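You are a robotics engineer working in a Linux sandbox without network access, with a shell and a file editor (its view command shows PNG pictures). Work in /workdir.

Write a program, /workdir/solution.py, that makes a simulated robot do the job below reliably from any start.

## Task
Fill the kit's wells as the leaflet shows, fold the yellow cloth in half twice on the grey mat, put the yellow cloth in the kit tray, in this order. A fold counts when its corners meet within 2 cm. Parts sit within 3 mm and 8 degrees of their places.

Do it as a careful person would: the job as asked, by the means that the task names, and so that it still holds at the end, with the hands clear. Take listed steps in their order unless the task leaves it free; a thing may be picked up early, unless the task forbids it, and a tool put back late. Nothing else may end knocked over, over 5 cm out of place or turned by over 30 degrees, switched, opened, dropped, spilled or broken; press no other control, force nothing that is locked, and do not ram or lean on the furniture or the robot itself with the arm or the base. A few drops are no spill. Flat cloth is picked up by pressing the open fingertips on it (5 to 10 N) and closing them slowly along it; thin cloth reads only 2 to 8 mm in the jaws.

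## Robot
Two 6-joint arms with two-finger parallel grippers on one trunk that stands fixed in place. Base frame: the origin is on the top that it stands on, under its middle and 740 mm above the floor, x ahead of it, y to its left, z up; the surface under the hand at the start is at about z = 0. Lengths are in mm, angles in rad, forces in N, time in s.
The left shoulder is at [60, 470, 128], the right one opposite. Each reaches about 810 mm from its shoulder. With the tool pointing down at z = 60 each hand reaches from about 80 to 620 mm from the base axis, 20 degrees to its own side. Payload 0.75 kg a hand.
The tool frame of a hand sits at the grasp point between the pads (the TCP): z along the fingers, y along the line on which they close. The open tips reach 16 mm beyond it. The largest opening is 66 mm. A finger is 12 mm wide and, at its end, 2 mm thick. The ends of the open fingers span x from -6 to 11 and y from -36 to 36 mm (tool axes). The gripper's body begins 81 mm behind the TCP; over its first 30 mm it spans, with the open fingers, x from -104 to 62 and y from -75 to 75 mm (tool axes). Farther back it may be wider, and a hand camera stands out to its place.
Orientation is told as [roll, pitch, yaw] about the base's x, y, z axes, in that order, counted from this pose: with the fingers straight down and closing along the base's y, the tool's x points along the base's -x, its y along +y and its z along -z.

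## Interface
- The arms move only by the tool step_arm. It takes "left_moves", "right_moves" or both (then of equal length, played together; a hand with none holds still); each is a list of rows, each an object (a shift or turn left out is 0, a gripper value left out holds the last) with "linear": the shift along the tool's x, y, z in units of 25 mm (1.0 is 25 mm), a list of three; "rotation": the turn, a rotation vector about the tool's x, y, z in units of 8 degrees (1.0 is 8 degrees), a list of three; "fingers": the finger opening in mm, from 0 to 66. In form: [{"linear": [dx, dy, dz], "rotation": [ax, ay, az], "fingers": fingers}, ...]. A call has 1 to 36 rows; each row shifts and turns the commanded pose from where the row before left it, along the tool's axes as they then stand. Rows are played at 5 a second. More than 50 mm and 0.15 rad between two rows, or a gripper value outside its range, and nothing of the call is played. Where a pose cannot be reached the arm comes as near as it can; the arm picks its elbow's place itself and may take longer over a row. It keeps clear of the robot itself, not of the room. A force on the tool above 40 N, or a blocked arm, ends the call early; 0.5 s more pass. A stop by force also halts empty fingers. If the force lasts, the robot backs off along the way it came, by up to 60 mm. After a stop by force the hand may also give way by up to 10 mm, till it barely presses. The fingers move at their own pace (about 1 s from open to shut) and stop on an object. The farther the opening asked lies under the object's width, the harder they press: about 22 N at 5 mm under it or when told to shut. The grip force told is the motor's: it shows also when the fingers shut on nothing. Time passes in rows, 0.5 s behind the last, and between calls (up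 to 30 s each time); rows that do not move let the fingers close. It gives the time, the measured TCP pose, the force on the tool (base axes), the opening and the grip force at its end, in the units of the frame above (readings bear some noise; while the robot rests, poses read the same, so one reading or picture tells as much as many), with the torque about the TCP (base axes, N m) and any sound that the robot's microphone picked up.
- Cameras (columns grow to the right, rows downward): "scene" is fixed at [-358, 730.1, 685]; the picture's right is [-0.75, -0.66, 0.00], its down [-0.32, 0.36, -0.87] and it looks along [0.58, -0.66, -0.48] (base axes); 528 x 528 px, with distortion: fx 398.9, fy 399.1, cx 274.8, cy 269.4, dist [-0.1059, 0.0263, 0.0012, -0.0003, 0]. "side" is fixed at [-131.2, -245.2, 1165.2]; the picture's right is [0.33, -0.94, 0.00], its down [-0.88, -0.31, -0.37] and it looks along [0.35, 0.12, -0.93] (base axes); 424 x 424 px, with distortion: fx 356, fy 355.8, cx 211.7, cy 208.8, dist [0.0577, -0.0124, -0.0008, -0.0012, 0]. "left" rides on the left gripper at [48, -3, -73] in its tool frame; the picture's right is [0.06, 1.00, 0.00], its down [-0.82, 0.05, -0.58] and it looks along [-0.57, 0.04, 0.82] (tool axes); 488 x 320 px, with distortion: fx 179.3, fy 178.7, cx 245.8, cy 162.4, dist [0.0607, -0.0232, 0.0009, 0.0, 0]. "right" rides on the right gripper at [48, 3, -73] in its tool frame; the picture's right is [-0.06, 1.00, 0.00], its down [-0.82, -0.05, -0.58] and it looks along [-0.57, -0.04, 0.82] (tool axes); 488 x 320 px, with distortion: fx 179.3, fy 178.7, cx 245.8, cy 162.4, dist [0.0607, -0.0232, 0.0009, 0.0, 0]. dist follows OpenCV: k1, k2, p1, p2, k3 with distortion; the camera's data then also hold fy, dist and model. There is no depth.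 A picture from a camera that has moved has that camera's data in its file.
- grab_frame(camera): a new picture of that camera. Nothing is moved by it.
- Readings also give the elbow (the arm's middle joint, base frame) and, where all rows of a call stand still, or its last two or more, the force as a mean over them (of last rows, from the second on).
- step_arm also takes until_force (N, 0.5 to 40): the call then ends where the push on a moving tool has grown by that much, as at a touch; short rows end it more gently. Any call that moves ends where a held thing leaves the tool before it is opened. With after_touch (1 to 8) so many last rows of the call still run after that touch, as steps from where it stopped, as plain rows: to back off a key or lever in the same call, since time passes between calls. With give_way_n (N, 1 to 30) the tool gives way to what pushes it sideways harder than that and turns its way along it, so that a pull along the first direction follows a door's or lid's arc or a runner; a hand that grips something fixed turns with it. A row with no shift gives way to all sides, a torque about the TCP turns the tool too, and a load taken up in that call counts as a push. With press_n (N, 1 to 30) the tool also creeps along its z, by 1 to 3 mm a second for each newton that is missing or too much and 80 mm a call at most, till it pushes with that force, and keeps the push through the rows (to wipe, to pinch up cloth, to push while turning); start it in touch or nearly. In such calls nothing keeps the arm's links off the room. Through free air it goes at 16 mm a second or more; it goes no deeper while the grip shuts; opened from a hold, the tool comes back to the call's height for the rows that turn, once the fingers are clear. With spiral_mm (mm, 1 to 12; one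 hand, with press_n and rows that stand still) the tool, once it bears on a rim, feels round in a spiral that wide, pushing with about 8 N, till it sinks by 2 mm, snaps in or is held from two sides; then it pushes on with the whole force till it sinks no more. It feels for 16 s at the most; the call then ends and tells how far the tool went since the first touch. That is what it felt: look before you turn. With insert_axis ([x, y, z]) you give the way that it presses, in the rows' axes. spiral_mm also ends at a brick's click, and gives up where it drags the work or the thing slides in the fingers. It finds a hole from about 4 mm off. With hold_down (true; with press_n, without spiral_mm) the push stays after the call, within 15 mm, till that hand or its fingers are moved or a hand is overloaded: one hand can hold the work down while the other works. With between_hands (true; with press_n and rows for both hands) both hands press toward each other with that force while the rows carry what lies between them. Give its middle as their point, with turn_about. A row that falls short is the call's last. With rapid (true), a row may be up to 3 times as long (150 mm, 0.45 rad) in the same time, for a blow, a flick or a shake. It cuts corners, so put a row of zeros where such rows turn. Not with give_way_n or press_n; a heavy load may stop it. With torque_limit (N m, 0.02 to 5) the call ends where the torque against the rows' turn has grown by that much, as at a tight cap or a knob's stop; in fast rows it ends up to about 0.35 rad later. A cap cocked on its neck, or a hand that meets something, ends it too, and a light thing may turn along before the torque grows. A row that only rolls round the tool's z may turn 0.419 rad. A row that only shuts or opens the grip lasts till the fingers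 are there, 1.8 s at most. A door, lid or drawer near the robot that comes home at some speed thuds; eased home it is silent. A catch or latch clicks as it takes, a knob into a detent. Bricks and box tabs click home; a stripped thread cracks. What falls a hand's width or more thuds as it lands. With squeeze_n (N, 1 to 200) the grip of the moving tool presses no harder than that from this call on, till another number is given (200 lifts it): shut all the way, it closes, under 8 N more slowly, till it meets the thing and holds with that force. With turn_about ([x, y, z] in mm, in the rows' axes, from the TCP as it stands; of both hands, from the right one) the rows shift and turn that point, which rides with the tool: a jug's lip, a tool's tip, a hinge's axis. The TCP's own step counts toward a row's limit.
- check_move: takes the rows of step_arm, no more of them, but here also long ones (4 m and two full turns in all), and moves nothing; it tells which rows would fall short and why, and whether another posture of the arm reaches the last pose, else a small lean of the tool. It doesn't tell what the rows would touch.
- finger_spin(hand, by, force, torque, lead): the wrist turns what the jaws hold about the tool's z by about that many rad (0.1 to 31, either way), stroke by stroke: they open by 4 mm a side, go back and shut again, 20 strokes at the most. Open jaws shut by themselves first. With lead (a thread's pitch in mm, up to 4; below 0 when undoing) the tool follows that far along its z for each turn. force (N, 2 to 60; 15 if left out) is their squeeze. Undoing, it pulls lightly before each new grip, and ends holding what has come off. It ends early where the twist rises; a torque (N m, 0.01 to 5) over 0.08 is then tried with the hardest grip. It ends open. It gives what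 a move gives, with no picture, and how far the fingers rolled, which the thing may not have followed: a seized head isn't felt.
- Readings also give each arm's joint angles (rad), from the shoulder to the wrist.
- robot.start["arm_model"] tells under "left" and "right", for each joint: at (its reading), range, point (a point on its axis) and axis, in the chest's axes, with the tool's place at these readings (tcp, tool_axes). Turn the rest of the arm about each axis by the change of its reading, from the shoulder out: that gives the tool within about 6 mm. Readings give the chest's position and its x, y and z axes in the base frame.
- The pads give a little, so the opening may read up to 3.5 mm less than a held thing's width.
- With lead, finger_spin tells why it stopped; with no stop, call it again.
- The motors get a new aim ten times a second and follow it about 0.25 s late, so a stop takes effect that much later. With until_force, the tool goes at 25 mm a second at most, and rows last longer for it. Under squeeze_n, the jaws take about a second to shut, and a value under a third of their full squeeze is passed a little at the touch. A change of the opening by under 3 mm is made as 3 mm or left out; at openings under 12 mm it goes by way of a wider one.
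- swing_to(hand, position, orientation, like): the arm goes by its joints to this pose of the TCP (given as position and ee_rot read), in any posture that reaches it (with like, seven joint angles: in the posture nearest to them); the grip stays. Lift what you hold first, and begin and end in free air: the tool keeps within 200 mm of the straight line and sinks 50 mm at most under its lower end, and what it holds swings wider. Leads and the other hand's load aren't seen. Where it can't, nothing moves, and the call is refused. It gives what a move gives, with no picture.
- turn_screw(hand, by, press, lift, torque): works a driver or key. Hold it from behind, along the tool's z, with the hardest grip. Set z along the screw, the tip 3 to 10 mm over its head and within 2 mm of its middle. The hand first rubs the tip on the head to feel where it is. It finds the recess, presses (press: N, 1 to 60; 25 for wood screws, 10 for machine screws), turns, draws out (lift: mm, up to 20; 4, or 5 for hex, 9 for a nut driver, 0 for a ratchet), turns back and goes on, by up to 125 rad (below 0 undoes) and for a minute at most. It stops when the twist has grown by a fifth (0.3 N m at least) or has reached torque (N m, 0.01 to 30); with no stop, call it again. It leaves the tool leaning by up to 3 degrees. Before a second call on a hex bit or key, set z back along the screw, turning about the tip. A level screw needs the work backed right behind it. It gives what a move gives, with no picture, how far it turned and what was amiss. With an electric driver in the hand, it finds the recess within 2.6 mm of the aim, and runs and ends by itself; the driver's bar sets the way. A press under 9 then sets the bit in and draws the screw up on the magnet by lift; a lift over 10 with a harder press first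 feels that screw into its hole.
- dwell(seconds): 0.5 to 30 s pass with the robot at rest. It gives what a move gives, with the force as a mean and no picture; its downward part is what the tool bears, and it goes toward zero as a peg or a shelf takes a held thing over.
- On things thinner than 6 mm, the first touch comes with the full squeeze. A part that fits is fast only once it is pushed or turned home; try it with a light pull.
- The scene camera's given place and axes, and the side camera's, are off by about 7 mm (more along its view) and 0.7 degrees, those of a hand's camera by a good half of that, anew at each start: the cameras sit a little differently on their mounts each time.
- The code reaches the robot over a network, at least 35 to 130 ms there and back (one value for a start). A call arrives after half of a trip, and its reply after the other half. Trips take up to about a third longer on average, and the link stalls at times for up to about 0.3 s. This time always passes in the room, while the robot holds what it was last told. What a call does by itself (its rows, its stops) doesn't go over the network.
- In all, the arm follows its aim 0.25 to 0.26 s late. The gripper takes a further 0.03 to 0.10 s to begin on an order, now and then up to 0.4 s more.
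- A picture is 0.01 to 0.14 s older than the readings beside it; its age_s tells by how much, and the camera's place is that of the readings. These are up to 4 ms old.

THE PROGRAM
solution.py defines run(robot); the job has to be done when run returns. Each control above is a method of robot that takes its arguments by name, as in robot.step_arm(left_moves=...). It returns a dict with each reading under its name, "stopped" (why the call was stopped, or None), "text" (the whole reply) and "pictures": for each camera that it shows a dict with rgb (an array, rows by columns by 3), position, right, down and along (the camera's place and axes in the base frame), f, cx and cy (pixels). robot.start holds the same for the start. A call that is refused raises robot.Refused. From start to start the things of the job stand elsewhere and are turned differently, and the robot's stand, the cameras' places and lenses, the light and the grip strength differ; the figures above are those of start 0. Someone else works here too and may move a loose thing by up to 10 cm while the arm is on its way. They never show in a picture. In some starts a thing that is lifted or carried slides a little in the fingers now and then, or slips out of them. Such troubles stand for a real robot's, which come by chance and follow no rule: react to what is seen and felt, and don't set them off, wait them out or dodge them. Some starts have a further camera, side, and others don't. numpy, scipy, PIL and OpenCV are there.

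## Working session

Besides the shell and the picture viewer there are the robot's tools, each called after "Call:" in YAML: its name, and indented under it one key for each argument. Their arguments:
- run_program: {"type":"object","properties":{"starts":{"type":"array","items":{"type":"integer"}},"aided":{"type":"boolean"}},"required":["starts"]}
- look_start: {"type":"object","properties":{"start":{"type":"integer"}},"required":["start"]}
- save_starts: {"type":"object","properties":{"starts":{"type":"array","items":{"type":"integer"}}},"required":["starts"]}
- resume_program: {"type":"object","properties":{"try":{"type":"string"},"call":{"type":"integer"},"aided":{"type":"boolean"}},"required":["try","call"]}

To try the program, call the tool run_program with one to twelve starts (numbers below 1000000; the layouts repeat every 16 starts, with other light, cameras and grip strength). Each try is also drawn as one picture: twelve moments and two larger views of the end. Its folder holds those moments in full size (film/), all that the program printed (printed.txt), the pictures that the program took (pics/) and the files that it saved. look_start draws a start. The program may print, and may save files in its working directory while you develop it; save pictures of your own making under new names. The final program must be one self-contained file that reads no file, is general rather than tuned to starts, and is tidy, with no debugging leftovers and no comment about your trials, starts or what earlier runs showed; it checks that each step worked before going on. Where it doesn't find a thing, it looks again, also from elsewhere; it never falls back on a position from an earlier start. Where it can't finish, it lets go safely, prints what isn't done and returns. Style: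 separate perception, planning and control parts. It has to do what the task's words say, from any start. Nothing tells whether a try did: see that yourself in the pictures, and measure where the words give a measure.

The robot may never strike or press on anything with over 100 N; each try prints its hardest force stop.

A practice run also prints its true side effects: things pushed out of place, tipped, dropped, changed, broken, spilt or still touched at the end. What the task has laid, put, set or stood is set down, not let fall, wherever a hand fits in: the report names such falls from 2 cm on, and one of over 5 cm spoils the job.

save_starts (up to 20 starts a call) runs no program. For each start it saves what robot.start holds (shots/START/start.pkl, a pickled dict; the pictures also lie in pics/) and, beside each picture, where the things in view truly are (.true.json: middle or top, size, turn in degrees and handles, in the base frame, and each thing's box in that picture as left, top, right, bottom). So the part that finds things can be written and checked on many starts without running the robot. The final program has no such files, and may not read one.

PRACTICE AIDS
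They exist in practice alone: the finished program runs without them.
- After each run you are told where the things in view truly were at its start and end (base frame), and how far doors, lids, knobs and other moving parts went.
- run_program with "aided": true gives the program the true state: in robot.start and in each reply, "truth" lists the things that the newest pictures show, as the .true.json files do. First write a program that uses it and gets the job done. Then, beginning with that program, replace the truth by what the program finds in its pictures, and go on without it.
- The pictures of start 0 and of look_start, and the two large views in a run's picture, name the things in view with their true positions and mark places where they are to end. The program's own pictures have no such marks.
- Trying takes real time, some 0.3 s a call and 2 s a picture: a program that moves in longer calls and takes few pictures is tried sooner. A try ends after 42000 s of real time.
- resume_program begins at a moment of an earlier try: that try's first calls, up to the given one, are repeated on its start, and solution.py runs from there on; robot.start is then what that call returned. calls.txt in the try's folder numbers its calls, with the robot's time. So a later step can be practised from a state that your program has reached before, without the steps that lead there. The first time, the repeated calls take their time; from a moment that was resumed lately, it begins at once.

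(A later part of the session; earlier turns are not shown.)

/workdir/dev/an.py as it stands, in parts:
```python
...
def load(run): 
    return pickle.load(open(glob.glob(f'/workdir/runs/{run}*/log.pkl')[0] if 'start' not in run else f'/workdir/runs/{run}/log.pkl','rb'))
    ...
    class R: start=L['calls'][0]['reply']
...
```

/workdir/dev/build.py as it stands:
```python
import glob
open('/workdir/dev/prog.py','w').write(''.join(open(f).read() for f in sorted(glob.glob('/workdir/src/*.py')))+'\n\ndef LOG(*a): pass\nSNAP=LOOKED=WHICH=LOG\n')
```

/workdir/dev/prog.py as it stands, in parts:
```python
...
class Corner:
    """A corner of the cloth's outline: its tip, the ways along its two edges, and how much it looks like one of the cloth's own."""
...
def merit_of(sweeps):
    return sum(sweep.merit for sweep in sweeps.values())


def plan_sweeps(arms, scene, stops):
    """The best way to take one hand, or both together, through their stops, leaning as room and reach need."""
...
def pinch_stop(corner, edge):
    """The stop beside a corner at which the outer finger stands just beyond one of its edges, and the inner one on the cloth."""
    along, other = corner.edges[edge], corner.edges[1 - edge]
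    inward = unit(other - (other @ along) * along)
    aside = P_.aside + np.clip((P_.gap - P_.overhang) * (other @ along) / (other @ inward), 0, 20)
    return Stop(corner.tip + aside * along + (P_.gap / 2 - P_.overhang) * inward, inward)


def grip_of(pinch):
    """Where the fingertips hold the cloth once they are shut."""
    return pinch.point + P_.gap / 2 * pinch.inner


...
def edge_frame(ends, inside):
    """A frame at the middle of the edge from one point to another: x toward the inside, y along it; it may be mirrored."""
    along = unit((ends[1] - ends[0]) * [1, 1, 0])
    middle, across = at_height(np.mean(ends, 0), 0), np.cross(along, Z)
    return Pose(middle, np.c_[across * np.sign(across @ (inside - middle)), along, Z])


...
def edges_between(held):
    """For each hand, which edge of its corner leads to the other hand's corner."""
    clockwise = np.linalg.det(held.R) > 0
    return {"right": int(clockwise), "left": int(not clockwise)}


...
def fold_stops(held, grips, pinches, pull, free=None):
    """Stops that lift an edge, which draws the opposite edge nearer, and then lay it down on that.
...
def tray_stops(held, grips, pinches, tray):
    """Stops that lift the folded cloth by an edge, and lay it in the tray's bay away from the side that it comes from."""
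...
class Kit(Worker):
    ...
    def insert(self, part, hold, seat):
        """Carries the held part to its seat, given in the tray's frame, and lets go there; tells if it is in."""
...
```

```bash
cd /workdir && cat src/30_views.py src/35_scene.py src/40_find_parts.py; cat /tmp/a.py
```

```text
# ======================================================================================
# Perception: pictures
# ======================================================================================

class View:
    """A picture with its lens and the best known pose of its camera."""

    def __init__(self, picture):
        self.rgb = np.asarray(picture["rgb"], np.float32)
        self.focal = np.array([picture["f"], picture.get("fy", picture["f"])], float)
        self.centre = np.array([picture["cx"], picture["cy"]], float)
        self.distortion = np.array(picture.get("dist", np.zeros(5)), float)
        axes = Rotation.from_matrix(np.array([picture["right"], picture["down"], picture["along"]]).T)
        self.pose = self.read_pose = Pose(picture["position"], axes.as_matrix())
        self.hidden = np.zeros(self.rgb.shape[:2], np.uint8)
        self.hand = self.joints = self.gap = None
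        self._colours = {}

    def project(self, points, pose=None):
        """Pixels of points; those behind the camera land far outside the picture."""
        local = (pose or self.pose).inverse()(points)
        depth = np.maximum(local[..., 2], 1e-3)
        x, y = local[..., 0] / depth, local[..., 1] / depth
        k1, k2, p1, p2, k3 = self.distortion
        bx, by = np.clip(x, -2, 2), np.clip(y, -2, 2)
        r2 = np.minimum(x * x + y * y, 3.2)
        gain = 1 + r2 * (k1 + r2 * (k2 + r2 * k3))
        return self.centre + self.focal * np.stack([x * gain + 2 * p1 * bx * by + p2 * (r2 + 2 * bx * bx),
                                                    y * gain + p1 * (r2 + 2 * by * by) + 2 * p2 * bx * by], -1)

    def rays(self, pixels):
        scaled = (np.asarray(pixels, float).reshape(-1, 1, 2) - self.centre) / self.focal
        flat = cv2.undistortPoints(scaled, np.eye(3), self.distortion)[:, 0]
        return unit(np.c_[flat, np.ones(len(flat))] @ self.pose.R.T)

    def hide(self, points, pose=None, border=3):
        """Marks the outline of a convex thing as hiding what lies behind it."""
        pixels = np.clip(self.project(points, pose), -3000, 3000).astype(np.int32)
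        hull = cv2.convexHull(pixels)
        cv2.fillConvexPoly(self.hidden, hull, 1)
        cv2.polylines(self.hidden, [hull], True, 1, 2 * border)

    def hide_small(self, points, radius):
        """Marks balls of this radius round the points as hiding what lies behind them."""
        depths = self.pose.inverse()(points)[:, 2]
        for pixel, depth in zip(self.project(points[depths > 30]), depths[depths > 30]):
            cv2.circle(self.hidden, tuple(np.clip(pixel, -999, 999).astype(int).tolist()), int(self.focal[0] * radius / depth) + 1, 1, -1)

    def hide_fingers(self, mount, border=3, least_x=-np.inf):
        """Starts the hidden area anew with the hand's fingers, as far as they lie beyond least_x."""
        self.hidden = np.zeros_like(self.hidden)
        for side, piece in itertools.product((1, -1), np.maximum(FINGER_PIECES, [least_x, -np.inf, -np.inf])):
            self.hide((piece + self.gap / 2 * Y) * [1, side, 1], mount, border)

    def lookup(self, image, pixels):
        """The image's values at these pixels, and whether each is in the picture and not hidden."""
        height, width = self.hidden.shape
        u, v = np.rint(np.clip(pixels[..., 0], 0, width - 1)).astype(int), np.rint(np.clip(pixels[..., 1], 0, height - 1)).astype(int)
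        seen = (u > 0) & (u < width - 1) & (v > 0) & (v < height - 1) & (self.hidden[v, u] == 0)
        return image[v, u], seen

    @property
    def balanced(self):
        """The picture with its colour cast and brightness taken out, the grey mat being 1."""
        if "balanced" not in self._colours:
            colours, seen = self.lookup(self.rgb, self.project(grid(range(0, 440, 15), range(-500, 380, 15), [0])))
            grey = seen & (np.ptp(colours, axis=1) < 0.25 * colours.max(1)) & (colours.mean(1) > 70)
            mat = np.median(colours[grey], 0) if grey.sum() > 20 else np.array([135, 135, 145])
            self._colours["balanced"] = (self.rgb / mat).astype(np.float32)
        return self._colours["balanced"]

    @property
    def yellowness(self):
        """About 1 on the cloth and 0 on the mat, and in proportion where the two blend."""
        r, g, b = np.moveaxis(self.balanced, -1, 0)
        light = cv2.GaussianBlur((r + g + b) / 3, (0, 0), 1.5) + 0.1
        return cv2.GaussianBlur((g - b - 2 * np.maximum(r - g - 0.35 * light, 0) - 2 * np.maximum(g - r - 0.1 * light, 0)) / light, (0, 0), 0.5)

    def colour(self, name):
        """A map from -1 to 1 of how much each pixel is of the named colour; "not blue" and such work too."""
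        if name.startswith("not "):
            return -self.colour(name[4:])
        if name not in self._colours:
            r, g, b = np.moveaxis(cv2.GaussianBlur(self.balanced, (0, 0), 0.7), -1, 0)
            light = (r + g + b) / 3
            tests = COLOURS[name](r / (light + 0.1), g / (light + 0.1), b / (light + 0.1), light)
            self._colours[name] = np.clip(np.min(tests, 0) / 0.08, -1, 1).astype(np.float32)
        return self._colours[name]


# Each colour is a list of tests that must be positive, on the shares of r, g and b and on the lightness.
COLOURS = {
    "blue": lambda r, g, b, light: [b - r - 0.33, g - r - 0.08, b - g, light - 0.3],
    "wood": lambda r, g, b, light: [r - b - 0.22, 0.7 - (r - b), light - 0.75],
    "mat": lambda r, g, b, light: [0.16 - abs(r - b), 0.16 - abs(g - b), light - 0.62, 1.28 - light],
    "white": lambda r, g, b, light: [0.3 - abs(r - b), light - 1.28],
    "dark": lambda r, g, b, light: [0.3 - abs(r - b), 0.58 - light],
    "black": lambda r, g, b, light: [0.3 - abs(r - b), 0.3 * (0.45 - light)],
    "yellow": lambda r, g, b, light: [g - b - 0.45, 0.42 - (r - g), r - g + 0.1],
    "orange": lambda r, g, b, light: [r - g - 0.42, g - b - 0.12],
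    "red": lambda r, g, b, light: [r - g - 0.35, 0.15 - abs(g - b)],
    "green": lambda r, g, b, light: [g - r - 0.25, g - b - 0.05],
    "purple": lambda r, g, b, light: [b - g - 0.28, r - g - 0.05],
}


def likeness(view, template, place):
    """How well a view agrees with a template, a list of (colour, points), for each of many places.

    place maps the template's points to an array of places by points by 3.
    """
    total = 0
    for colour, points in template:
        values, seen = view.lookup(view.colour(colour), view.project(place(points)))
        total = total + (values * seen).sum(-1)
    return total


def likeness_on_table(views, template, places):
    """The same summed over views, for places given as rows of x, y and yaw."""
    forward = heading(places[:, 2])[:, None]
    left, origin = np.cross(Z, forward), (places * [1, 1, 0])[:, None]
    spread = {id(p): origin + p[:, :1] * forward + p[:, 1:2] * left + p[:, 2:] * Z for _, p in template}
    return sum(likeness(view, template, lambda points: spread[id(points)]) for view in views)


def search_table(views, template, xs, ys, yaws, tries=1):
    """The best place of a template: on a grid, then on a finer grid round each of the best few."""
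    places, results = grid(xs, ys, yaws), []
    steps = np.array([axis[1] - axis[0] for axis in (xs, ys, yaws)])
    coarse = likeness_on_table(views, template, places)
    for _ in range(tries):
        best = places[coarse.argmax()]
        coarse[(abs(places - best) < 1.5 * steps).all(1)] = -np.inf
        near = best + steps * grid(*[np.linspace(-1, 1, 9)] * 3)
        scores = likeness_on_table(views, template, near)
        results.append((scores.max(), near[scores >= scores.max() - 0.02 * abs(scores.max())].mean(0)))
    return placed(*max(results, key=lambda result: result[0])[1])


@dataclass
class Edge:
    """Points on an edge of a thing, each with the edge's direction and a direction out of the thing."""
    points: np.ndarray
    along: np.ndarray
    outward: np.ndarray

    @staticmethod
    def line(start, end, outward, count):
        points = np.linspace(start, end, count)
        return Edge(points, np.tile(unit(points[-1] - points[0]), (count, 1)), np.tile(outward, (count, 1)))

    @staticmethod
    def circle(centre, radius, angles):
        outward = heading(angles)
        return Edge(centre + radius * outward, np.cross(Z, outward), outward)

    @staticmethod
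    def joined(edges):
        return Edge(*(np.concatenate([getattr(e, name) for e in edges]) for name in ("points", "along", "outward")))


@dataclass
class Sighting:
    """Where a view shows the points of an edge; only the offset across the edge is known."""
    points: np.ndarray
    pixels: np.ndarray
    across: np.ndarray

    def misses(self, view, camera):
        """Offsets in pixels, were the camera at this pose in the edge's own frame."""
        return ((view.project(self.points, camera) - self.pixels) * self.across).sum(1)

    @staticmethod
    def joined(sightings):
        return Sighting(*(np.concatenate([getattr(s, name) for s in sightings]) for name in ("points", "pixels", "across")))


def sight(view, camera, edge, image, reach, least_step, use_hidden=False):
    """Finds, within reach pixels of each point of an edge, where the image falls most steeply outward.

    In an image with several channels any change of colour counts.
    """
    pixels = view.project(edge.points, camera)
    seen = view.lookup(view.hidden, pixels)[1] | use_hidden
    edge, pixels = Edge(edge.points[seen], edge.along[seen], edge.outward[seen]), pixels[seen]
    along = unit(view.project(edge.points + 0.1 * edge.along, camera) - pixels)
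    across = along[:, ::-1] * [-1, 1]
    across *= np.sign(((view.project(edge.points + 0.1 * edge.outward, camera) - pixels) * across).sum(1))[:, None]
    offsets = np.arange(-reach - 0.75, reach + 0.76, 0.25)
    spots = (pixels[:, None, None] + offsets[:, None, None] * across[:, None, None]
             + np.array([-1, 0, 1])[:, None] * along[:, None, None])
    profile = np.stack([map_coordinates(channel, [spots[..., 1], spots[..., 0]], order=1, mode="nearest").mean(2)
                        for channel in np.moveaxis(np.atleast_3d(image), -1, 0)], -1)
    step, offsets = profile[:, :-6] - profile[:, 6:], offsets[3:-3]
    step = step[..., 0] if image.ndim == 2 else norm(step)
    peak, height = step.argmax(1), step.max(1)
    weight = np.maximum(step - height[:, None] / 2, 0) * (abs(offsets - offsets[peak, None]) < 1.6) + 1e-9
    found = pixels + across * (weight @ offsets / weight.sum(1))[:, None]
    good = (height > least_step) & (peak > 0) & (peak < len(offsets) - 1) & (view.lookup(view.hidden, found)[1] | use_hidden)
    return Sighting(edge.points[good], found[good], across[good])


def track(views, sighter, place, spread, reaches):
    """Fits a thing's pose, place(unknowns), to its edges; gives it and the count of edge points that agree."""
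    def misses(x):
        frame = place(x).inverse()
        return np.concatenate([seen.misses(view, frame * view.pose) for view, seen in zip(views, found)])

    x = np.zeros(len(spread))
    for reach in reaches:
        found = [sighter(view, place(x).inverse() * view.pose, reach) for view in views]
        x = robust_fit(misses, x, 0, np.array(spread, float), reach / 6, rounds=3)
    return place(x), int((abs(misses(x)) < 0.7).sum())


def on_table(pose):
    """The ways in which a thing can move on the table: along x, along y and in yaw."""
    return lambda x: pose.nudged(np.array([x[0], x[1], 0, 0, 0, x[2]]))


# ======================================================================================
# Perception: tray, mat and leaflet, and the arms' calibration on them
# ======================================================================================

def outline(half, count):
    """Points round a level rectangle of these half sides, at the height half[2]."""
    run = np.linspace(-0.85, 0.85, count)
    return np.concatenate([grid([-1, 1], run, [1]), grid(run, [-1, 1], [1])]) * half


TRAY_TEMPLATE = [("blue", np.r_[grid(np.linspace(-120, 50, 4), [-112, -60, 60, 112], [15]), grid([-120, 50], [-20, 20], [15])]),
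                 ("dark", grid([78, 124], np.linspace(-112, 112, 6), [FOAM_TOP])),
                 ("not blue", outline(TRAY_RIM + [16, 16, -15], 5))]
MAT_TEMPLATE = [("not wood", outline(MAT_HALF - [12, 12, 0], 12)), ("wood", outline(MAT_HALF + [12, 12, 0], 12))]


def leaflet_face(up, across):
    """Points in the plane of the leaflet's front, by share of its height and by y."""
    spots = grid(up, across)
    return np.c_[LEAFLET_HALF[0] * (spots[:, 0] - 1), spots[:, 1], LEAFLET_HEIGHT * spots[:, 0]]


LEAFLET_TEMPLATE = [("white", np.r_[leaflet_face([0.03, 0.86], np.linspace(-200, 200, 9)),
                                    leaflet_face(np.linspace(0.1, 0.8, 6), [-204, 204])]),
                    ("not white", np.r_[grid([-LEAFLET_HALF[0] - 9], np.linspace(-200, 200, 12), [0]),
                                        leaflet_face(np.linspace(0.03, 0.3, 5), [-222, 222])])]


def tray_edges(eye):
    """The tray's edges that show from a point in its frame: those out of blue, and those out of black."""
    blue, black = [], []
    for axis, run in ((X, 112 * Y), (Y, 116 * X)):
        for outward in (axis, -axis):
            beyond = eye @ outward - TRAY_RIM @ axis
            if abs(beyond - 10) > 30:
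                size = TRAY_RIM if beyond < 0 else TRAY_FOOT
                middle = (outward + Z) * size
                blue.append(Edge.line(middle - run, middle + run, outward, 32))
    for corner, other, inward in (((1, -1), (1, 1), -X), ((1, 1), (0.6, 1), -Y), ((1, -1), (0.6, -1), Y)):
        start, end = (np.r_[ends * TRAY_INSIDE, FOAM_TOP] for ends in (np.array(corner), np.array(other)))
        if (eye - start) @ inward < 0:
            start, end = at_height(start, TRAY_RIM[2]), at_height(end, TRAY_RIM[2])
        blue.append(Edge.line(start + 10 * unit(end - start), end - 4 * unit(end - start), inward, int(norm(end - start) / 6)))
    middle = np.array([FOAM_FRONT, 0, FOAM_TOP if eye[0] > FOAM_FRONT else TRAY_FLOOR])
    blue.append(Edge.line(middle - 116 * Y, middle + 116 * Y, X, 36))
    angles = np.linspace(0, 2 * np.pi, 20, endpoint=False)
    for part in PARTS:
        centre = np.array([WELLS_X, part.well_y, FOAM_TOP])
        rim = centre + part.well_radius * heading(angles)
        on_floor = rim + (rim - eye) * (FOAM_TOP - TRAY_FLOOR) / (eye[2] - FOAM_TOP)
        beyond = norm((on_floor - centre)[:, :2]) - part.well_radius
        blue.append(Edge.circle(centre, part.well_radius, angles[beyond < -2.5]))
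        black.append(Edge.circle(centre, part.well_radius, angles[beyond > 3.5]))
    return Edge.joined(blue), Edge.joined(black)


def sight_tray(view, camera, reach):
    blue, black = tray_edges(camera.p)
    return Sighting.joined([sight(view, camera, blue, view.rgb[..., 2] - view.rgb[..., 0], reach, 12),
                            sight(view, camera, black, -view.rgb.mean(2), min(reach, 3), 6)])


def sight_mat(view, camera, reach):
    edges = [Edge.line(outward * MAT_HALF - 0.95 * run * MAT_HALF, outward * MAT_HALF + 0.95 * run * MAT_HALF, outward, 40)
             for outward, run in ((X, Y), (-X, Y), (Y, X), (-Y, X))]
    return sight(view, camera, Edge.joined(edges), view.rgb[..., 2] - view.rgb[..., 0], reach, 14)


def finger_edges(gap):
    edges = []
    for side in (1, -1):
        near, far, back, outer, flank = np.array([[9.1, 0, 16], [-0.9, 0, 16], [-15.1, 3.3, -30], [9.1, 1.5, 16], [14.8, 10.8, -10]]) * [1, side, 1] + side * gap / 2 * Y
        for start, end, outward, count in ((near, far, Z, 6), (far, back, -X, 12), (outer, flank, X + side * Y, 12)):
            edges.append(Edge.line(start + 0.15 * (end - start), end - 0.15 * (end - start), outward, count))
    return Edge.joined(edges)


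def sight_fingers(views, mount):
    """The open fingers' outline in the median of a hand's views, where all else is blurred away."""
    view, grey = views[0], np.median([v.rgb.mean(2) for v in views], 0)
    edge = finger_edges(view.gap)
    shifts = grid(*[range(-12, 13)] * 3)
    inside, outside = (view.lookup(np.minimum(grey, 110), view.project(edge.points + sign * 1.5 * edge.outward - shifts[:, None], mount))[0]
                       for sign in (-1, 1))
    twist, spread = np.r_[shifts[(outside - inside).sum(1).argmax()], 0, 0, 0], Arm.ERROR_SPREAD[13:]
    for reach in (5, 2.5):
        found = sight(view, mount.nudged(twist), edge, -grey, reach, 12, use_hidden=True)
        twist = robust_fit(lambda x: found.misses(view, mount.nudged(x)), twist, 0, spread, reach / 10)
    return found, twist


@dataclass
class Scene:
    """What is known of the things on the table."""
    tray: Pose = None
    mat: Pose = None
    leaflet: Pose = None
    parts: dict = field(default_factory=dict)


def turned_onto_mat(view, mat):
    """The view's pose, turned by up to some degrees so that the mat lies where the view shows it."""
    turns = grid(*[np.arange(-7, 7.1, 1) * DEG] * 3)
    matrices = Rotation.from_rotvec(turns).as_matrix()
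    scores = likeness(view, MAT_TEMPLATE, lambda points: (mat(points) - view.pose.p) @ matrices + view.pose.p)
    scores = scores - 0.1 * (norm(turns) / DEG) ** 2
    return view.pose.nudged(np.r_[0, 0, 0, turns[scores > scores.max() - 1].mean(0)])


def adjust(arms, views, fingers, landmarks, reaches):
    """Fits the arms' errors and the poses of landmarks, given as {sighter: pose}, to all views at once.

    Sets the errors and the views' poses; gives the landmarks' poses and how many edge points of each agree.
    """
    count = len(Arm.ERROR_SPREAD) * len(arms)
    spread = np.r_[np.tile(Arm.ERROR_SPREAD, len(arms)), [50, 50, 0.2] * len(landmarks)]
    x = np.r_[np.concatenate([arm.errors for arm in arms.values()]), np.zeros(3 * len(landmarks))]

    def unpack(x):
        errors = dict(zip(arms, x[:count].reshape(len(arms), -1)))
        cameras = [arms[v.hand].true_pose(v.joints, errors[v.hand]) * arms[v.hand].true_mount(errors[v.hand]) for v in views]
        return errors, cameras, [on_table(pose)(move) for pose, move in zip(landmarks.values(), x[count:].reshape(-1, 3))]

    def misses(x):
        errors, cameras, poses = unpack(x)
        result = [np.concatenate([seen.misses(view, pose.inverse() * camera) for seen, view, camera in zip(found, views, cameras)])
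                  for found, pose in zip(sightings, poses)]
        return result + [2 * seen.misses(view, arms[view.hand].true_mount(errors[view.hand])) for view, seen in fingers]

    poses = list(landmarks.values())
    for reach in reaches:
        sightings = [[sighter(view, pose.inverse() * view.pose, reach) for view in views] for sighter, pose in zip(landmarks, poses)]
        x = robust_fit(lambda x: np.concatenate(misses(x)), x, 0, spread, reach / 6, rounds=3)
        errors, cameras, poses = unpack(x)
        for view, camera in zip(views, cameras):
            view.pose = camera
    for hand, arm in arms.items():
        arm.errors = errors[hand]
    return poses, [int((abs(miss) < 0.7).sum()) for miss in misses(x)[:len(poses)]]


def calibrate(arms, views):
    """Finds mat, tray and leaflet in the hands' views, and the arms' errors with which all views agree."""
    fingers = []
    for hand, arm in arms.items():
        own = [view for view in views if view.hand == hand]
        arm.errors = np.zeros(len(arm.ERROR_SPREAD))
        seen, arm.errors[13:] = sight_fingers(own, arm.mount)
        fingers.append((own[0], seen))
        for view in own:
            view.hide_fingers(arm.true_mount())
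            view.pose = arm.true_pose(view.joints) * arm.true_mount()
    mat = search_table(views, MAT_TEMPLATE, np.arange(120, 420, 15), np.arange(-220, 100, 15), np.arange(-12, 13, 4) * DEG)
    for view in views:
        view.pose = turned_onto_mat(view, mat)
    (mat,), _ = adjust(arms, views, fingers, {sight_mat: mat}, (12, 8, 4))
    tray = find_tray(views)
    (mat, tray), agreeing = adjust(arms, views, fingers, {sight_mat: mat, sight_tray: tray}, (8, 5, 2.5))
    LOG("agreeing", agreeing)
    leaflet = search_table(views, LEAFLET_TEMPLATE, np.arange(380, 640, 12), np.arange(-320, 240, 16), np.arange(-15, 16, 5) * DEG)
    return Scene(tray, mat, leaflet), agreeing


def find_tray(views):
    return search_table(views, TRAY_TEMPLATE, np.arange(0, 420, 24), np.arange(-420, 330, 24), np.arange(-180, 180, 12) * DEG, tries=6)


def fit_tray(view, tray):
    """The tray's pose as a close view shows it, or None if it isn't about where it was."""
    pose, agreeing = track([view], sight_tray, on_table(tray), [3, 3, 0.01], (6, 3, 2))
    return pose if agreeing >= 20 else None


# ======================================================================================
# Perception: the kit's parts
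# ======================================================================================

def part_edges(part, eye):
    """The outline and the rims of a part that show from a point in its frame."""
    heights, radii = np.r_[0, part.heights, part.height], np.r_[0, part.radii, 0]
    colours = ["foot"] + [ring[2] for ring in part.profile[1:]] + ["top"]
    normals = unit(np.c_[np.diff(heights), -np.diff(radii)])
    facing, distance, edges = bearing(eye), max(norm(eye[:2]), 1e-6), []
    needed = radii[:-1] * normals[:, 0] + (heights[:-1] - eye[2]) * normals[:, 1]
    angles = (np.arange(24) + 0.5) * np.pi / 12
    in_front = distance * normals[:, :1] * np.cos(angles) > needed[:, None]
    for band in range(1, len(normals)):
        z, radius, (out, up) = heights[band], radii[band], normals[band]
        marked = radius > 8 and colours[band - 1] != colours[band]
        ring = Edge.circle(z * Z, radius, facing + angles[(in_front[band - 1] != in_front[band]) | (marked & in_front[band])])
        middle = normals[band - 1] + normals[band]
        edges.append(Edge(ring.points, ring.along, middle[0] * ring.outward + middle[1] * Z))
        length = heights[band + 1] - z
        if length > 7 and abs(needed[band]) < distance * out:
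            for side in heading(facing + np.array([1, -1]) * np.arccos(needed[band] / (distance * out))):
                foot, head = radius * side + z * Z, radii[band + 1] * side + heights[band + 1] * Z
                edges.append(Edge.line(foot + 2 * unit(head - foot), head - 2 * unit(head - foot), out * side + up * Z, int(1 + length / 5)))
    edge = Edge.joined(edges)
    shown = part.is_clear(edge.points, eye, np.arange(1.0, 110, 2), -0.3)
    return Edge(edge.points[shown], edge.along[shown], edge.outward[shown])


def part_sighter(part):
    return lambda view, camera, reach: sight(view, camera, part_edges(part, camera.p), view.rgb, reach, 14)


def part_template(part, eye):
    """The coloured spots of a part that show from a point in its frame, and spots just beside them."""
    heights = np.arange(3, part.height - 2, 4)
    top = np.r_[[part.height * Z], part.rings([part.height], 8, -0.4 * part.radii[-1])]
    template = []
    for colour in sorted({ring[2] for ring in part.profile} & set(COLOURS)):
        own = [z for z in heights if part.colour_at(z) == colour]
        on = np.r_[part.rings(own), top[:len(top) * (part.colour_at(part.height) == colour)]]
        beside = np.r_[part.rings(own[::2], 16, 4), part.rings([max(own) + 2], 16, 4)]
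        template += [(colour, on[part.is_clear(on, eye, np.arange(4.0, 110, 3), 1.2)]),
                     ("not " + colour, beside[part.is_clear(beside, eye, np.arange(-110.0, 110, 3), 2)])]
    return template


def part_likeness(views, part, poses):
    """For each of some poses close together, how well the views agree with it; about 1 for each view that does."""
    origins, turns = np.array([pose.p for pose in poses]), np.array([pose.R.T for pose in poses])
    total = 0
    for view in views:
        template = [entry for entry in part_template(part, poses[len(poses) // 2].inverse()(view.pose.p)) if len(entry[1])]
        for colour, points in template:
            weight = 1 if colour.endswith(part.mark) else 0.3
            total = total + weight * (0.35 if colour.startswith("not") else 0.65) / len(points) * likeness(
                view, [(colour, points)], lambda points: points @ turns + origins[:, None])
    return total


def shows_colours(views, part, pose):
    """The share of the part's coloured spots in sight that have their colour, and the count of those in sight."""
    agree = []
    for view in views:
        for colour, points in part_template(part, pose.inverse()(view.pose.p))[::2]:
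            values, seen = view.lookup(view.colour(colour), view.project(pose(points)))
            agree.extend(values[seen] > 0)
    return np.sum(agree) / max(len(agree), 1), len(agree)


def fit_part(views, part, place, spread, axes):
    """The pose place(x) of a part by its edges, from x = 0 or from where on a grid its colours fit; None if not there."""
    options = grid(*axes)
    scores = part_likeness(views, part, [place(x) for x in options]) - 0.01 * norm(options / spread)
    fits = []
    for start, weight in ((0, 1.15), (options[scores.argmax()], 1)):
        pose, agreeing = track(views, part_sighter(part), lambda x: place(start + x), spread, (5, 3, 2))
        share, count = shows_colours(views, part, pose)
        if agreeing >= 15 and count >= 5 and share > 0.55:
            fits.append((weight * agreeing * share, pose))
    return max(fits, key=lambda fit: fit[0])[1] if fits else None


def fit_resting_part(views, part, pose, reach=12):
    shifts = np.arange(-reach, reach + 1, 2.0)
    return fit_part(views, part, on_table(pose), [6, 6, 0.01], (shifts, shifts, [0]))


def fit_held_part(view, part, tool, hold):
    """The pose of a part in the tool frame; it may have slid in the fingers or swung about them."""
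    def place(x):
        return tool * Pose(PAD).nudged(np.r_[x, 0]) * Pose(-PAD) * hold

    view = copy.copy(view)
    view.hide_fingers(tool.inverse() * view.pose, 2, PAD[0])
    pose = fit_part([view], part, place, [1.5, 1, 2, 0.02, 0.05],
                    (np.arange(-6, 7, 2), [-1.5, 0, 1.5], np.arange(-6, 19, 3), [0], np.arange(-18, 19, 3) * DEG))
    return pose and tool.inverse() * pose


def search_part(views, part, scene):
    """Looks for a standing part all over the table; None if it isn't found."""
    heights = [z for z in np.arange(part.height - 1, 8, -6) if part.colour_at(z) == part.mark][:5]
    template = [(part.mark, np.r_[np.outer(heights, Z), part.rings(heights[:1], 4, -0.5 * part.radius_at(heights[0]))]),
                ("not " + part.mark, part.rings(heights[-1:], 6, 16))]
    places = grid(np.arange(20, 640, 6), np.arange(-620, 400, 6), [0])
    places = places[needed_lift(scene, places[:, None] + 6 * Z, 5, without=PARTS) <= 0]
    scores = likeness_on_table(views, template, places)
    for _ in range(4):
        best = places[scores.argmax()]
        guess = placed(*best)
        near = sorted((view for view in views if shows_colours([view], part, guess)[1] >= 5), key=lambda view: norm(view.pose.p - guess.p))
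        pose = near and fit_resting_part(near[:5], part, guess, reach=8)
        if pose:
            return pose
        scores[norm(places - best) < 30] = -np.inf
    return None
import sys,time; sys.path.insert(0,'/workdir/dev')
from show import *
for run in ('013_start20','013_start24','013_start18','013_start21'):
  L=load(run); k=L['keep']; arms,scene=k['arms'],k['scene']; t=time.time(); sq=place_for_square(arms,scene); print(run,scene.leaflet.p,sq.p,sq.yaw/DEG,round(time.time()-t,1),[p.p.astype(int).tolist() for p in cloth_lookouts(arms['left'],sq.p,150)])
  for tag,vs,C,sc in list(looks(run))[:4]:
    o=Outline(vs,sc,sq.p,400,2); t=time.time(); p=plan_spread(arms,scene,o,sq); t1=time.time()-t; q=plan_drag(arms,scene,o,sq)
    W=lambda c:f'c{norm((C-c.tip)[:,:2]).argmin()}@{norm((C-c.tip)[:,:2]).min():.0f}'
    print('  ',tag,round(o.area/900),[(round(x[0],1),W(x[1]),W(x[2])) for x in spread_options(o)[:3]],'->',p and (round(p[0],2),[W(c) for c in p[2].values()],round(merit_of(p[-1]))),'| drag',q and (q[0],W(q[1]),q[3]),round(t1,1),round(time.time()-t-t1,1))
  S=[Corner(np.array(t,float),np.array(e,float)) for t,e in (((155,-10,0),(X,Y)),((300,-10,0),(Y,-X)))]
  held=edge_frame([S[0].tip,S[1].tip],np.array([220,70,0])); pin={n:pinch_stop(c,edges_between(held)[n]) for n,c in zip(('right','left'),S)}; g={n:grip_of(x) for n,x in pin.items()}
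  for nm,st in (('tray',tray_stops(held,g,pin,scene.tray)),('fold2',fold_stops(held,g,pin,60))):
    for n,s in plan_sweeps(arms,scene,st).items(): print('  ',nm,n,round(s.merit),s.side,[(-100*p.R[:2,2]).astype(int).tolist() for p in s.poses])
```

View /workdir/start0/pics/000_side.png

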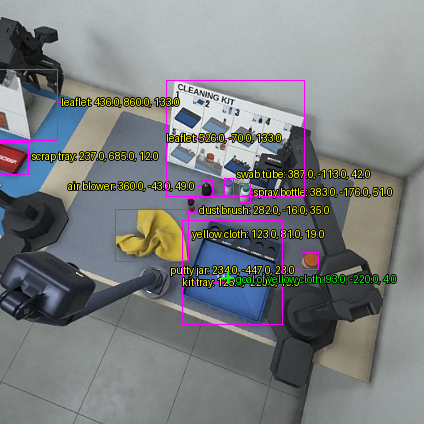

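```bash
cd /workdir && python3 dev/build.py && time python3 /tmp/a.py; cat shots/0/pics/000_side.true.json | head -c 3500; cat dev/show.py dev/an.py
```

```text
013_start20 [ 503.  -134.7    0. ] [220. 160.   0.] -8.0 3.8 [[155, 327, 255], [290, 229, 255], [155, 139, 255], [290, 42, 255]]
   heap 27 [(np.float64(2.2), 'c2@10', 'c3@2'), (np.float64(1.2), 'c0@35', 'c2@10'), (np.float64(1.1), 'c3@2', 'c0@35')] -> (np.float64(2.14), ['c2@10', 'c3@2'], -35) | drag ('left', 'c3@2', array([315.7, 385.5,   0. ])) 1.1 0.9
   first 30 [(np.float64(1.9), 'c2@83', 'c0@3'), (np.float64(1.6), 'c2@4', 'c0@3'), (np.float64(1.3), 'c3@24', 'c0@3')] -> (np.float64(1.5), ['c2@4', 'c0@3'], -41) | drag ('left', 'c0@3', array([254.1, 402.6,   0. ])) 2.0 1.1
   spread 72 [(np.float64(2.9), 'c0@2', 'c1@2'), (np.float64(1.7), 'c2@74', 'c3@11'), (np.float64(1.6), 'c3@11', 'c0@2')] -> (np.float64(2.82), ['c1@2', 'c0@2'], -54) | drag ('left', 'c1@2', array([ -5.5, 255.7,   0. ])) 1.8 0.8
   spread 93 [(np.float64(2.9), 'c1@1', 'c2@5'), (np.float64(2.7), 'c0@4', 'c1@1'), (np.float64(2.6), 'c2@5', 'c3@9')] -> (np.float64(2.83), ['c2@5', 'c1@1'], -41) | drag ('left', 'c2@5', array([185.9, -82.6,   0. ])) 1.3 1.7
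   tray right -40 -1 [[24, 0], [0, 0], [0, -25], [0, -25], [0, 0], [0, 0], [0, 0], [-79, 25], [-79, 25]]
   tray left -2070 1 [[0, 0], [0, 0], [-23, 25], [-21, 49], [0, 70], [0, 49], [0, 49], [0, 70], [0, 70]]
   fold2 right -21 -1 [[0, 0], [0, 0], [0, 0], [0, 0], [0, 0], [0, -25]]
   fold2 left -48 1 [[24, 0], [17, 70], [37, 49], [42, 25], [37, 49], [42, 25]]
013_start24 [473. -70.   0.] [260. 160.   0.] 0.0 4.1 [[195, 327, 255], [330, 229, 255], [195, 139, 255], [330, 40, 216]]
   heap 22 [(np.float64(1.8), 'c2@83', 'c3@4'), (np.float64(1.2), 'c0@30', 'c2@83'), (np.float64(1.1), 'c2@97', 'c3@4')] -> None | drag ('left', 'c3@4', array([323.4, 396.7,   0. ])) 6.2 1.3
   drag 70 [(np.float64(2.3), 'c3@12', 'c0@4'), (np.float64(2.1), 'c3@11', 'c0@4'), (np.float64(2.1), 'c0@4', 'c1@6')] -> None | drag ('left', 'c1@6', array([ 86.8, -13.2,   0. ])) 7.0 1.6
   first 69 [(np.float64(2.9), 'c1@1', 'c2@4'), (np.float64(2.1), 'c2@4', 'c3@9'), (np.float64(2.0), 'c2@4', 'c3@11')] -> None | drag ('left', 'c2@4', array([ 23.3, 223.4,   0. ])) 2.9 1.1
   spread 69 [(np.float64(2.6), 'c1@2', 'c2@5'), (np.float64(2.1), 'c2@5', 'c3@12'), (np.float64(1.9), 'c2@5', 'c3@15')] -> None | drag ('left', 'c2@5', array([ 23.3, 223.4,   0. ])) 3.8 1.3
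   tray right -40 -1 [[24, 0], [0, 0], [0, -25], [0, -25], [0, 0], [0, 0], [0, 0], [-79, 25], [-79, 25]]
   tray left -2073 1 [[-24, 0], [0, 0], [-23, 25], [-23, 25], [16, 70], [20, 50], [20, 50], [16, 70], [16, 70]]
   fold2 right -1028 -1 [[24, 0], [0, -25], [0, 0], [0, 0], [0, -25], [0, -25]]
   fold2 left -1059 1 [[-24, 0], [0, 49], [17, 70], [17, 70], [0, 70], [17, 70]]
013_start18 [497.  32.   0.] [220. 175.   0.] -8.0 4.4 [[155, 341, 255], [290, 244, 255], [155, 154, 255], [290, 56, 255]]
   heap 22 [(np.float64(1.8), 'c2@78', 'c3@3'), (np.float64(1.2), 'c0@30', 'c2@78'), (np.float64(1.1), 'c2@78', 'c3@103')] -> (np.float64(1.71), ['c2@78', 'c3@3'], -51) | drag ('left', 'c3@3', array([315.7, 400.5,   0. ])) 1.5 1.3
   drag 57 [(np.float64(1.9), 'c3@11', 'c0@16'), (np.float64(1.7), 'c2@80', 'c3@7'), (np.float64(1.6), 'c3@7', 'c0@16')] -> (np.float64(1.79), ['c0@16', 'c3@11'], -44) | drag ('left', 'c1@4', array([185.9, -67.6,   0. ])) 1.3 1.8
   first 64 [(np.float64(2.5), 'c1@3', 'c2@3'), (np.float64(2.1), 'c2@3', 'c3@10'), (np.float64(1.5), 'c3@10', 'c1@118')] -> (np.float64(2.37), ['c2@3', 'c1@3'], -51) | drag ('left', 'c1@3', array([315.7, 400.5,   0. ])) 1.4 1.1
   spread 28 [(np.float64(1.6), 'c3@115', 'c2@5'), (np.float64(1.6), 'c3@115', 'c2@29'), (np.float64(1.5), 'c3@84', 'c3@115')] -> None | drag ('left', 'c1@26', array([ 31.4, 151.8,   0. ])) 6.5 1.4
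   tray right -40 -1 [[24, 0], [0, 0], [0, -25], [0, -25], [0, 0], [0, 0], [0, 0], [-78, 26], [-78, 26]]
   tray left -2070 1 [[0, 0], [0, 0], [-23, 25], [-41, 26], [0, 70], [0, 49], [0, 49], [0, 70], [0, 70]]
   fold2 right -1022 -1 [[24, 0], [0, 0], [0, 0], [0, 0], [0, 0], [0, -25]]
   fold2 left -1053 1 [[0, 0], [17, 70], [37, 49], [42, 25], [17, 70], [0, 70]]
013_start21 [ 526.  -130.7    0. ] [240. 160.   0.] -8.0 3.7 [[175, 327, 255], [310, 229, 255], [175, 139, 255], [310, 42, 255]]
   heap 19 [(np.float64(1.8), 'c2@69', 'c3@4'), (np.float64(1.3), 'c0@13', 'c2@69'), (np.float64(1.3), 'c2@69', 'c3@44')] -> (np.float64(1.71), ['c2@69', 'c3@4'], -37) | drag ('left', 'c3@4', array([467.2, 251.8,   0. ])) 1.4 1.3
   drag 55 [(np.float64(2.4), 'c3@2', 'c0@2'), (np.float64(1.7), 'c2@93', 'c3@2'), (np.float64(1.6), 'c0@2', 'c1@5')] -> (np.float64(1.64), ['c2@93', 'c3@2'], -43) | drag ('left', 'c0@2', array([ -3.2, 130.1,   0. ])) 2.1 1.2
   first 55 [(np.float64(2.0), 'c3@13', 'c0@100'), (np.float64(1.9), 'c2@93', 'c3@13'), (np.float64(1.8), 'c3@10', 'c0@100')] -> (np.float64(1.92), ['c3@13', 'c0@100'], -24) | drag ('left', 'c1@2', array([210.1, 403.2,   0. ])) 1.3 0.7
   spread 54 [(np.float64(2.2), 'c2@93', 'c3@9'), (np.float64(2.2), 'c3@9', 'c0@102'), (np.float64(1.8), 'c0@102', 'c1@3')] -> (np.float64(2.17), ['c3@9', 'c0@102'], -24) | drag ('left', 'c1@3', array([148.2, 387.2,   0. ])) 2.1 0.9
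   tray right -40 -1 [[24, 0], [0, 0], [0, -25], [0, -25], [0, 0], [0, 0], [0, 0], [-79, 26], [-79, 26]]
   tray left -2071 1 [[0, 0], [0, 0], [-23, 25], [-20, 50], [0, 70], [0, 49], [0, 49], [0, 70], [0, 70]]
   fold2 right -8 -1 [[0, 0], [0, 0], [0, 0], [0, 0], [0, 0], [0, -25]]
   fold2 left -31 1 [[43, 0], [43, 0], [37, 49], [42, 25], [43, 0], [42, 25]]
{"time_s": 0.0, "things": [{"name": "swab tube", "centre": [387.0, -113.0, 42.0], "size": [27.0, 27.0, 84.0], "yaw": -172.0, "tilt": 0, "foot_top_z": [0.0, 84.0], "box": [224, 178, 233, 195]}, {"name": "air blower", "centre": [360.0, -43.0, 49.0], "size": [38.0, 38.0, 98.0], "yaw": 151.0, "tilt": 0, "foot_top_z": [0.0, 98.0], "box": [201, 180, 212, 197]}, {"name": "dust brush", "centre": [282.0, -16.0, 35.0], "size": [23.0, 23.0, 70.0], "yaw": 162.0, "tilt": 0, "foot_top_z": [0.0, 70.0], "box": [187, 198, 195, 212]}, {"name": "spray bottle", "centre": [383.0, -176.0, 51.0], "size": [33.0, 33.0, 102.0], "yaw": 110.0, "tilt": 0, "foot_top_z": [0.0, 102.0], "box": [239, 183, 250, 202]}, {"name": "putty jar", "centre": [234.0, -447.0, 23.0], "size": [45.0, 45.0, 46.0], "yaw": 171.0, "tilt": 0, "foot_top_z": [0.0, 46.0], "box": [301, 252, 318, 269]}, {"name": "yellow cloth", "centre": [123.0, 81.0, 19.0], "corners": [[218.0, 20.0, 7.0], [218.0, 158.0, 1.0], [65.0, 165.0, 14.0], [104.0, -70.0, 18.0]], "top_z": 63.0, "own_corners": [[64.0, 159.0, 2.0], [108.0, 85.0, 1.0], [104.0, -70.0, 18.0], [218.0, 158.0, 1.0]], "lies_open": 0.34, "box": [115, 209, 188, 261]}, {"name": "grey mat", "top": [272.0, -70.0, 0.0], "size": [910.0, 610.0], "yaw": -90.0}, {"name": "kit tray", "top": [93.0, -220.0, 4.0], "size": [246.0, 194.0], "yaw": -90.0}, {"name": "kit tray", "centre": [125.0, -220.0, 15.0], "size": [256.0, 268.0, 30.0], "yaw":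 -90.0, "tilt": 0, "foot_top_z": [0.0, 30.0], "box": [182, 220, 282, 324]}, {"name": "leaflet", "centre": [526.0, -70.0, 133.0], "size": [420.0, 193.0, 265.0], "yaw": -90.0, "tilt": 0, "foot_top_z": [0.0, 265.0], "box": [166, 80, 304, 196]}, {"name": "scrap tray", "centre": [237.0, 685.0, 12.0], "size": [120.0, 90.0, 24.0], "yaw": -90.0, "tilt": 0, "foot_top_z": [0.0, 24.0], "box": [-6, 142, 28, 174]}, {"name": "leaflet", "centre": [436.0, 860.0, 133.0], "size": [420.0, 193.0, 265.0], "yaw": -90.0, "tilt": 0, "foot_top_z": [0.0, 265.0], "box": [-7, 69, 57, 140]}]}import sys; sys.path.insert(0,'/workdir/dev')
from an import *
XS=np.arange(520,-60,-1.5); YS=np.arange(460,-140,-1.5)
def ortho(views,z=1):
    G=grid(XS,YS,[z]); acc=np.zeros((len(G),3)); W=np.zeros(len(G))
    for v in views:
        px=v.project(G); c,seen=v.lookup(v.rgb,px); d=G-v.pose.p
        w=seen*(abs(d[:,2])/norm(d)**2*400)**12; acc+=c*w[:,None]; W+=w
    return (acc/np.maximum(W,1e-30)[:,None]).reshape(len(XS),len(YS),3).astype(np.uint8).copy()
def opx(p): p=np.atleast_2d(p); return np.c_[(YS[0]-p[:,1])/1.5,(XS[0]-p[:,0])/1.5]
def mark(im,C):
    for k,p in enumerate(opx(C)):
        cv2.circle(im,tuple(p.astype(int)),6,(255,0,0),1); cv2.putText(im,f'{k}:{C[k][2]:.0f}',tuple(p.astype(int)+7),0,0.4,(200,0,0),1)
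def looks(run):
    L,sc,vs=calibrated(run); off=L['keep']['off']
    for tag,a,b in L['keep'].get('looks',[]):
        yield tag,[v for v in vs if a<=v.index<b],off(np.array(L['calls'][b-1]['truth']['yellow cloth']['own_corners'])),sc
if __name__=='__main__':
    ims=[];lab=[]
    for run in sys.argv[3:]:
        for tag,vs,C,sc in looks(run):
            if tag in sys.argv[1].split(','):
                im=ortho(vs[-1:]+vs[-2:-1]+vs[:-2]); mark(im,C); ims.append(im); lab.append(run[9:]+' '+tag)
    sheet(ims,int(sys.argv[2]),labels=lab)
import sys,pickle,glob
sys.path.insert(0,'/workdir/dev')
import numpy as np, cv2
from prog import *
import prog as P
np.set_printoptions(precision=1,suppress=True,linewidth=200)
def load(run): 
    return pickle.load(open(glob.glob(f'/workdir/runs/{run}*/log.pkl')[0] if 'start' not in run else f'/workdir/runs/{run}/log.pkl','rb'))
def sheet(ims,cols,path='/tmp/s.png',scale=1,labels=None):
    ims=[np.clip(i,0,255).astype(np.uint8) for i in ims]
    ims=[np.dstack([i]*3) if i.ndim==2 else i for i in ims]
    if scale!=1: ims=[cv2.resize(i,None,fx=scale,fy=scale,interpolation=cv2.INTER_CUBIC if scale>1 else cv2.INTER_AREA) for i in ims]
    h=max(i.shape[0] for i in ims); w=max(i.shape[1] for i in ims); rows=-(-len(ims)//cols)
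    S=np.zeros((rows*h,cols*w,3),np.uint8)
    for k,i in enumerate(ims):
        i=i.copy()
        if labels: cv2.putText(i,str(labels[k]),(3,14),0,0.45,(255,0,255),1)
        S[k//cols*h:k//cols*h+i.shape[0],k%cols*w:k%cols*w+i.shape[1]]=i
    cv2.imwrite(path,S[...,::-1])
def dots(im,px,col=(255,0,0),s=1,r=1):
    for p in np.reshape(px,(-1,2)):
        if abs(p).max()<5000: cv2.circle(im,tuple(int(round(v*16)) for v in ((p+.5)*s-.5)),int(r*16),col,-1,cv2.LINE_AA,4)
def big(v,s): return cv2.resize(np.clip(v.rgb,0,255).astype(np.uint8),None,fx=s,fy=s,interpolation=cv2.INTER_CUBIC)
def grabs(L,cam=None):
    return [(i,c) for i,c in enumerate(L['calls']) if c['name']=='grab_frame' and (cam is None or c['kw']['camera']==cam)]
def rebuild(L,upto=None):
    """driver + hand views from a log"""
    class R: start=L['calls'][0]['reply']
    d=Driver(R()); views=[]; mounts={'left':[],'right':[]}
    for i,c in enumerate(L['calls'][:upto]):
        if c['name']=='grab_frame':
            cam=c['kw']['camera']; v=View(c['reply']['pictures'][cam]); v.index=i; v.truth=c['truth']
            if cam in d.hands:
                h=d.hands[cam]; v.hand=cam; v.gap=h.gap; mounts[cam].append(h.read.inverse()*v.read_pose); views.append(v)
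        elif 'left_position' in c['reply']: d.take(c['reply'])
    for n,a in d.arms.items():
        if mounts[n]: a.mount=Pose(np.mean([m.p for m in mounts[n]],0),Rotation.from_matrix([m.R for m in mounts[n]]).mean().as_matrix())
    for v in views: a=d.arms[v.hand]; v.joints=a.read_joints(v.read_pose*a.mount.inverse())
    return d,views
def calibrated(run):
    """log, scene, all hand views with calibrated poses"""
    L=load(run); d,views=rebuild(L); arms=L['keep']['arms']
    for v in views:
        a=arms[v.hand]; v.joints=a.read_joints(v.read_pose*a.mount.inverse()); v.pose=a.true_pose(v.joints)*a.true_mount(); v.hide_fingers(a.true_mount())
    return L,L['keep']['scene'],views
real	1m34.719s
user	1m33.742s
sys	0m0.730s
```

```bash
cd /workdir && cat > /tmp/a.py <<'E'
import sys,time; sys.path.insert(0,'/workdir/dev')
from show import *
for run in ('013_start24','013_start18'):
  L=load(run); k=L['keep']; arms,scene=k['arms'],k['scene']; print(run,scene.leaflet.p,scene.tray.p)
  for y0 in (0,25,50):
    row=[]
    for x0 in (90,105,120,135,150):
      S=[Corner(np.array(t,float),np.array(e,float)) for t,e in (((x0,y0,0),(X,Y)),((x0+148,y0,0),(Y,-X)))]
      held=edge_frame([S[0].tip,S[1].tip],np.array([x0+70,y0+150,0])); res=[]
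      for sw in ((0,0),(0,1),(1,0)):
        pin={n:pinch_stop(c,edges_between(held)[n]^s) for n,c,s in zip(('right','left'),S,sw)}; g={n:grip_of(x) for n,x in pin.items()}
        res.append(round(merit_of(plan_sweeps(arms,scene,fold_stops(held,g,pin,60)))))
      row.append(res)
    print(y0,row)
  S=[Corner(np.array(t,float),np.array(e,float)) for t,e in (((120,0,0),(X,Y)),((268,0,0),(Y,-X)))]
  held=edge_frame([S[0].tip,S[1].tip],np.array([220,70,0])); pin={n:pinch_stop(c,edges_between(held)[n]) for n,c in zip(('right','left'),S)}; g={n:grip_of(x) for n,x in pin.items()}
  for P_.bay_x,P_.bay_y in ((-42,-40),(-32,-40),(-22,-40),(-32,-30),(-22,-30)):
    print(P_.bay_x,P_.bay_y,[(n,round(s.merit),s.side,[(-100*p.R[:2,2]).astype(int).tolist() for p in s.poses[-3:]]) for n,s in plan_sweeps(arms,scene,tray_stops(held,g,pin,scene.tray)).items()])
E
time python3 /tmp/a.py
```

```text
013_start24 [473. -70.   0.] [  73.1 -220.8    0. ]
0 [[-2084, -2096, -1041], [-1068, -2093, -79], [-2084, -2087, -62], [-2082, -2073, -2091], [-1074, -2087, -2101]]
25 [[-1079, -2091, -2045], [-2084, -2090, -69], [-1081, -2084, -73], [-2077, -2069, -2076], [-1075, -2085, -2097]]
50 [[-2084, -2101, -1048], [-2083, -2096, -67], [-2080, -2083, -60], [-2079, -2075, -2076], [-1069, -72, -2093]]
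-42 -40 [('right', -48, -1, [[0, 0], [-79, 25], [-79, 25]]), ('left', -2065, 1, [[20, 50], [16, 70], [16, 70]])]
-32 -40 [('right', -47, -1, [[0, 0], [-79, 25], [-79, 25]]), ('left', -2064, 1, [[20, 50], [16, 70], [16, 70]])]
-22 -40 [('right', -47, -1, [[0, 0], [-79, 25], [-79, 25]]), ('left', -2064, 1, [[20, 50], [16, 70], [16, 70]])]
-32 -30 [('right', -49, -1, [[0, 0], [-79, 25], [-79, 25]]), ('left', -2064, 1, [[0, 49], [0, 49], [16, 70]])]
-22 -30 [('right', -49, -1, [[0, 0], [-79, 25], [-79, 25]]), ('left', -2063, 1, [[0, 49], [0, 49], [16, 70]])]
013_start18 [497.  32.   0.] [ 122.4 -220.8    0. ]
0 [[-1069, -2095, -1038], [-1066, -2093, -78], [-88, -2084, -68], [-2066, -2067, -51], [-84, -2069, -2085]]
25 [[-1065, -2090, -1041], [-1060, -2085, -62], [-1057, -2083, -57], [-2063, -2065, -45], [-77, -2065, -2075]]
50 [[-1069, -2100, -1042], [-1060, -2088, -56], [-74, -2080, -52], [-2068, -2069, -45], [-74, -62, -2077]]
-42 -40 [('right', -46, -1, [[0, 0], [-78, 26], [-78, 26]]), ('left', -2064, 1, [[0, 49], [0, 70], [0, 70]])]
-32 -40 [('right', -46, -1, [[0, 0], [-78, 26], [-78, 26]]), ('left', -2064, 1, [[0, 49], [0, 70], [0, 70]])]
-22 -40 [('right', -44, -1, [[0, 0], [-78, 26], [-78, 26]]), ('left', -2064, 1, [[0, 49], [0, 70], [0, 70]])]
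-32 -30 [('right', -46, -1, [[0, 0], [-78, 26], [-78, 26]]), ('left', -2063, 1, [[-20, 50], [-20, 50], [0, 70]])]
-22 -30 [('right', -46, -1, [[0, 0], [-78, 26], [-78, 26]]), ('left', -2063, -1, [[-20, 50], [-20, 50], [0, 70]])]
real	1m42.809s
user	1m42.451s
sys	0m0.370s
```

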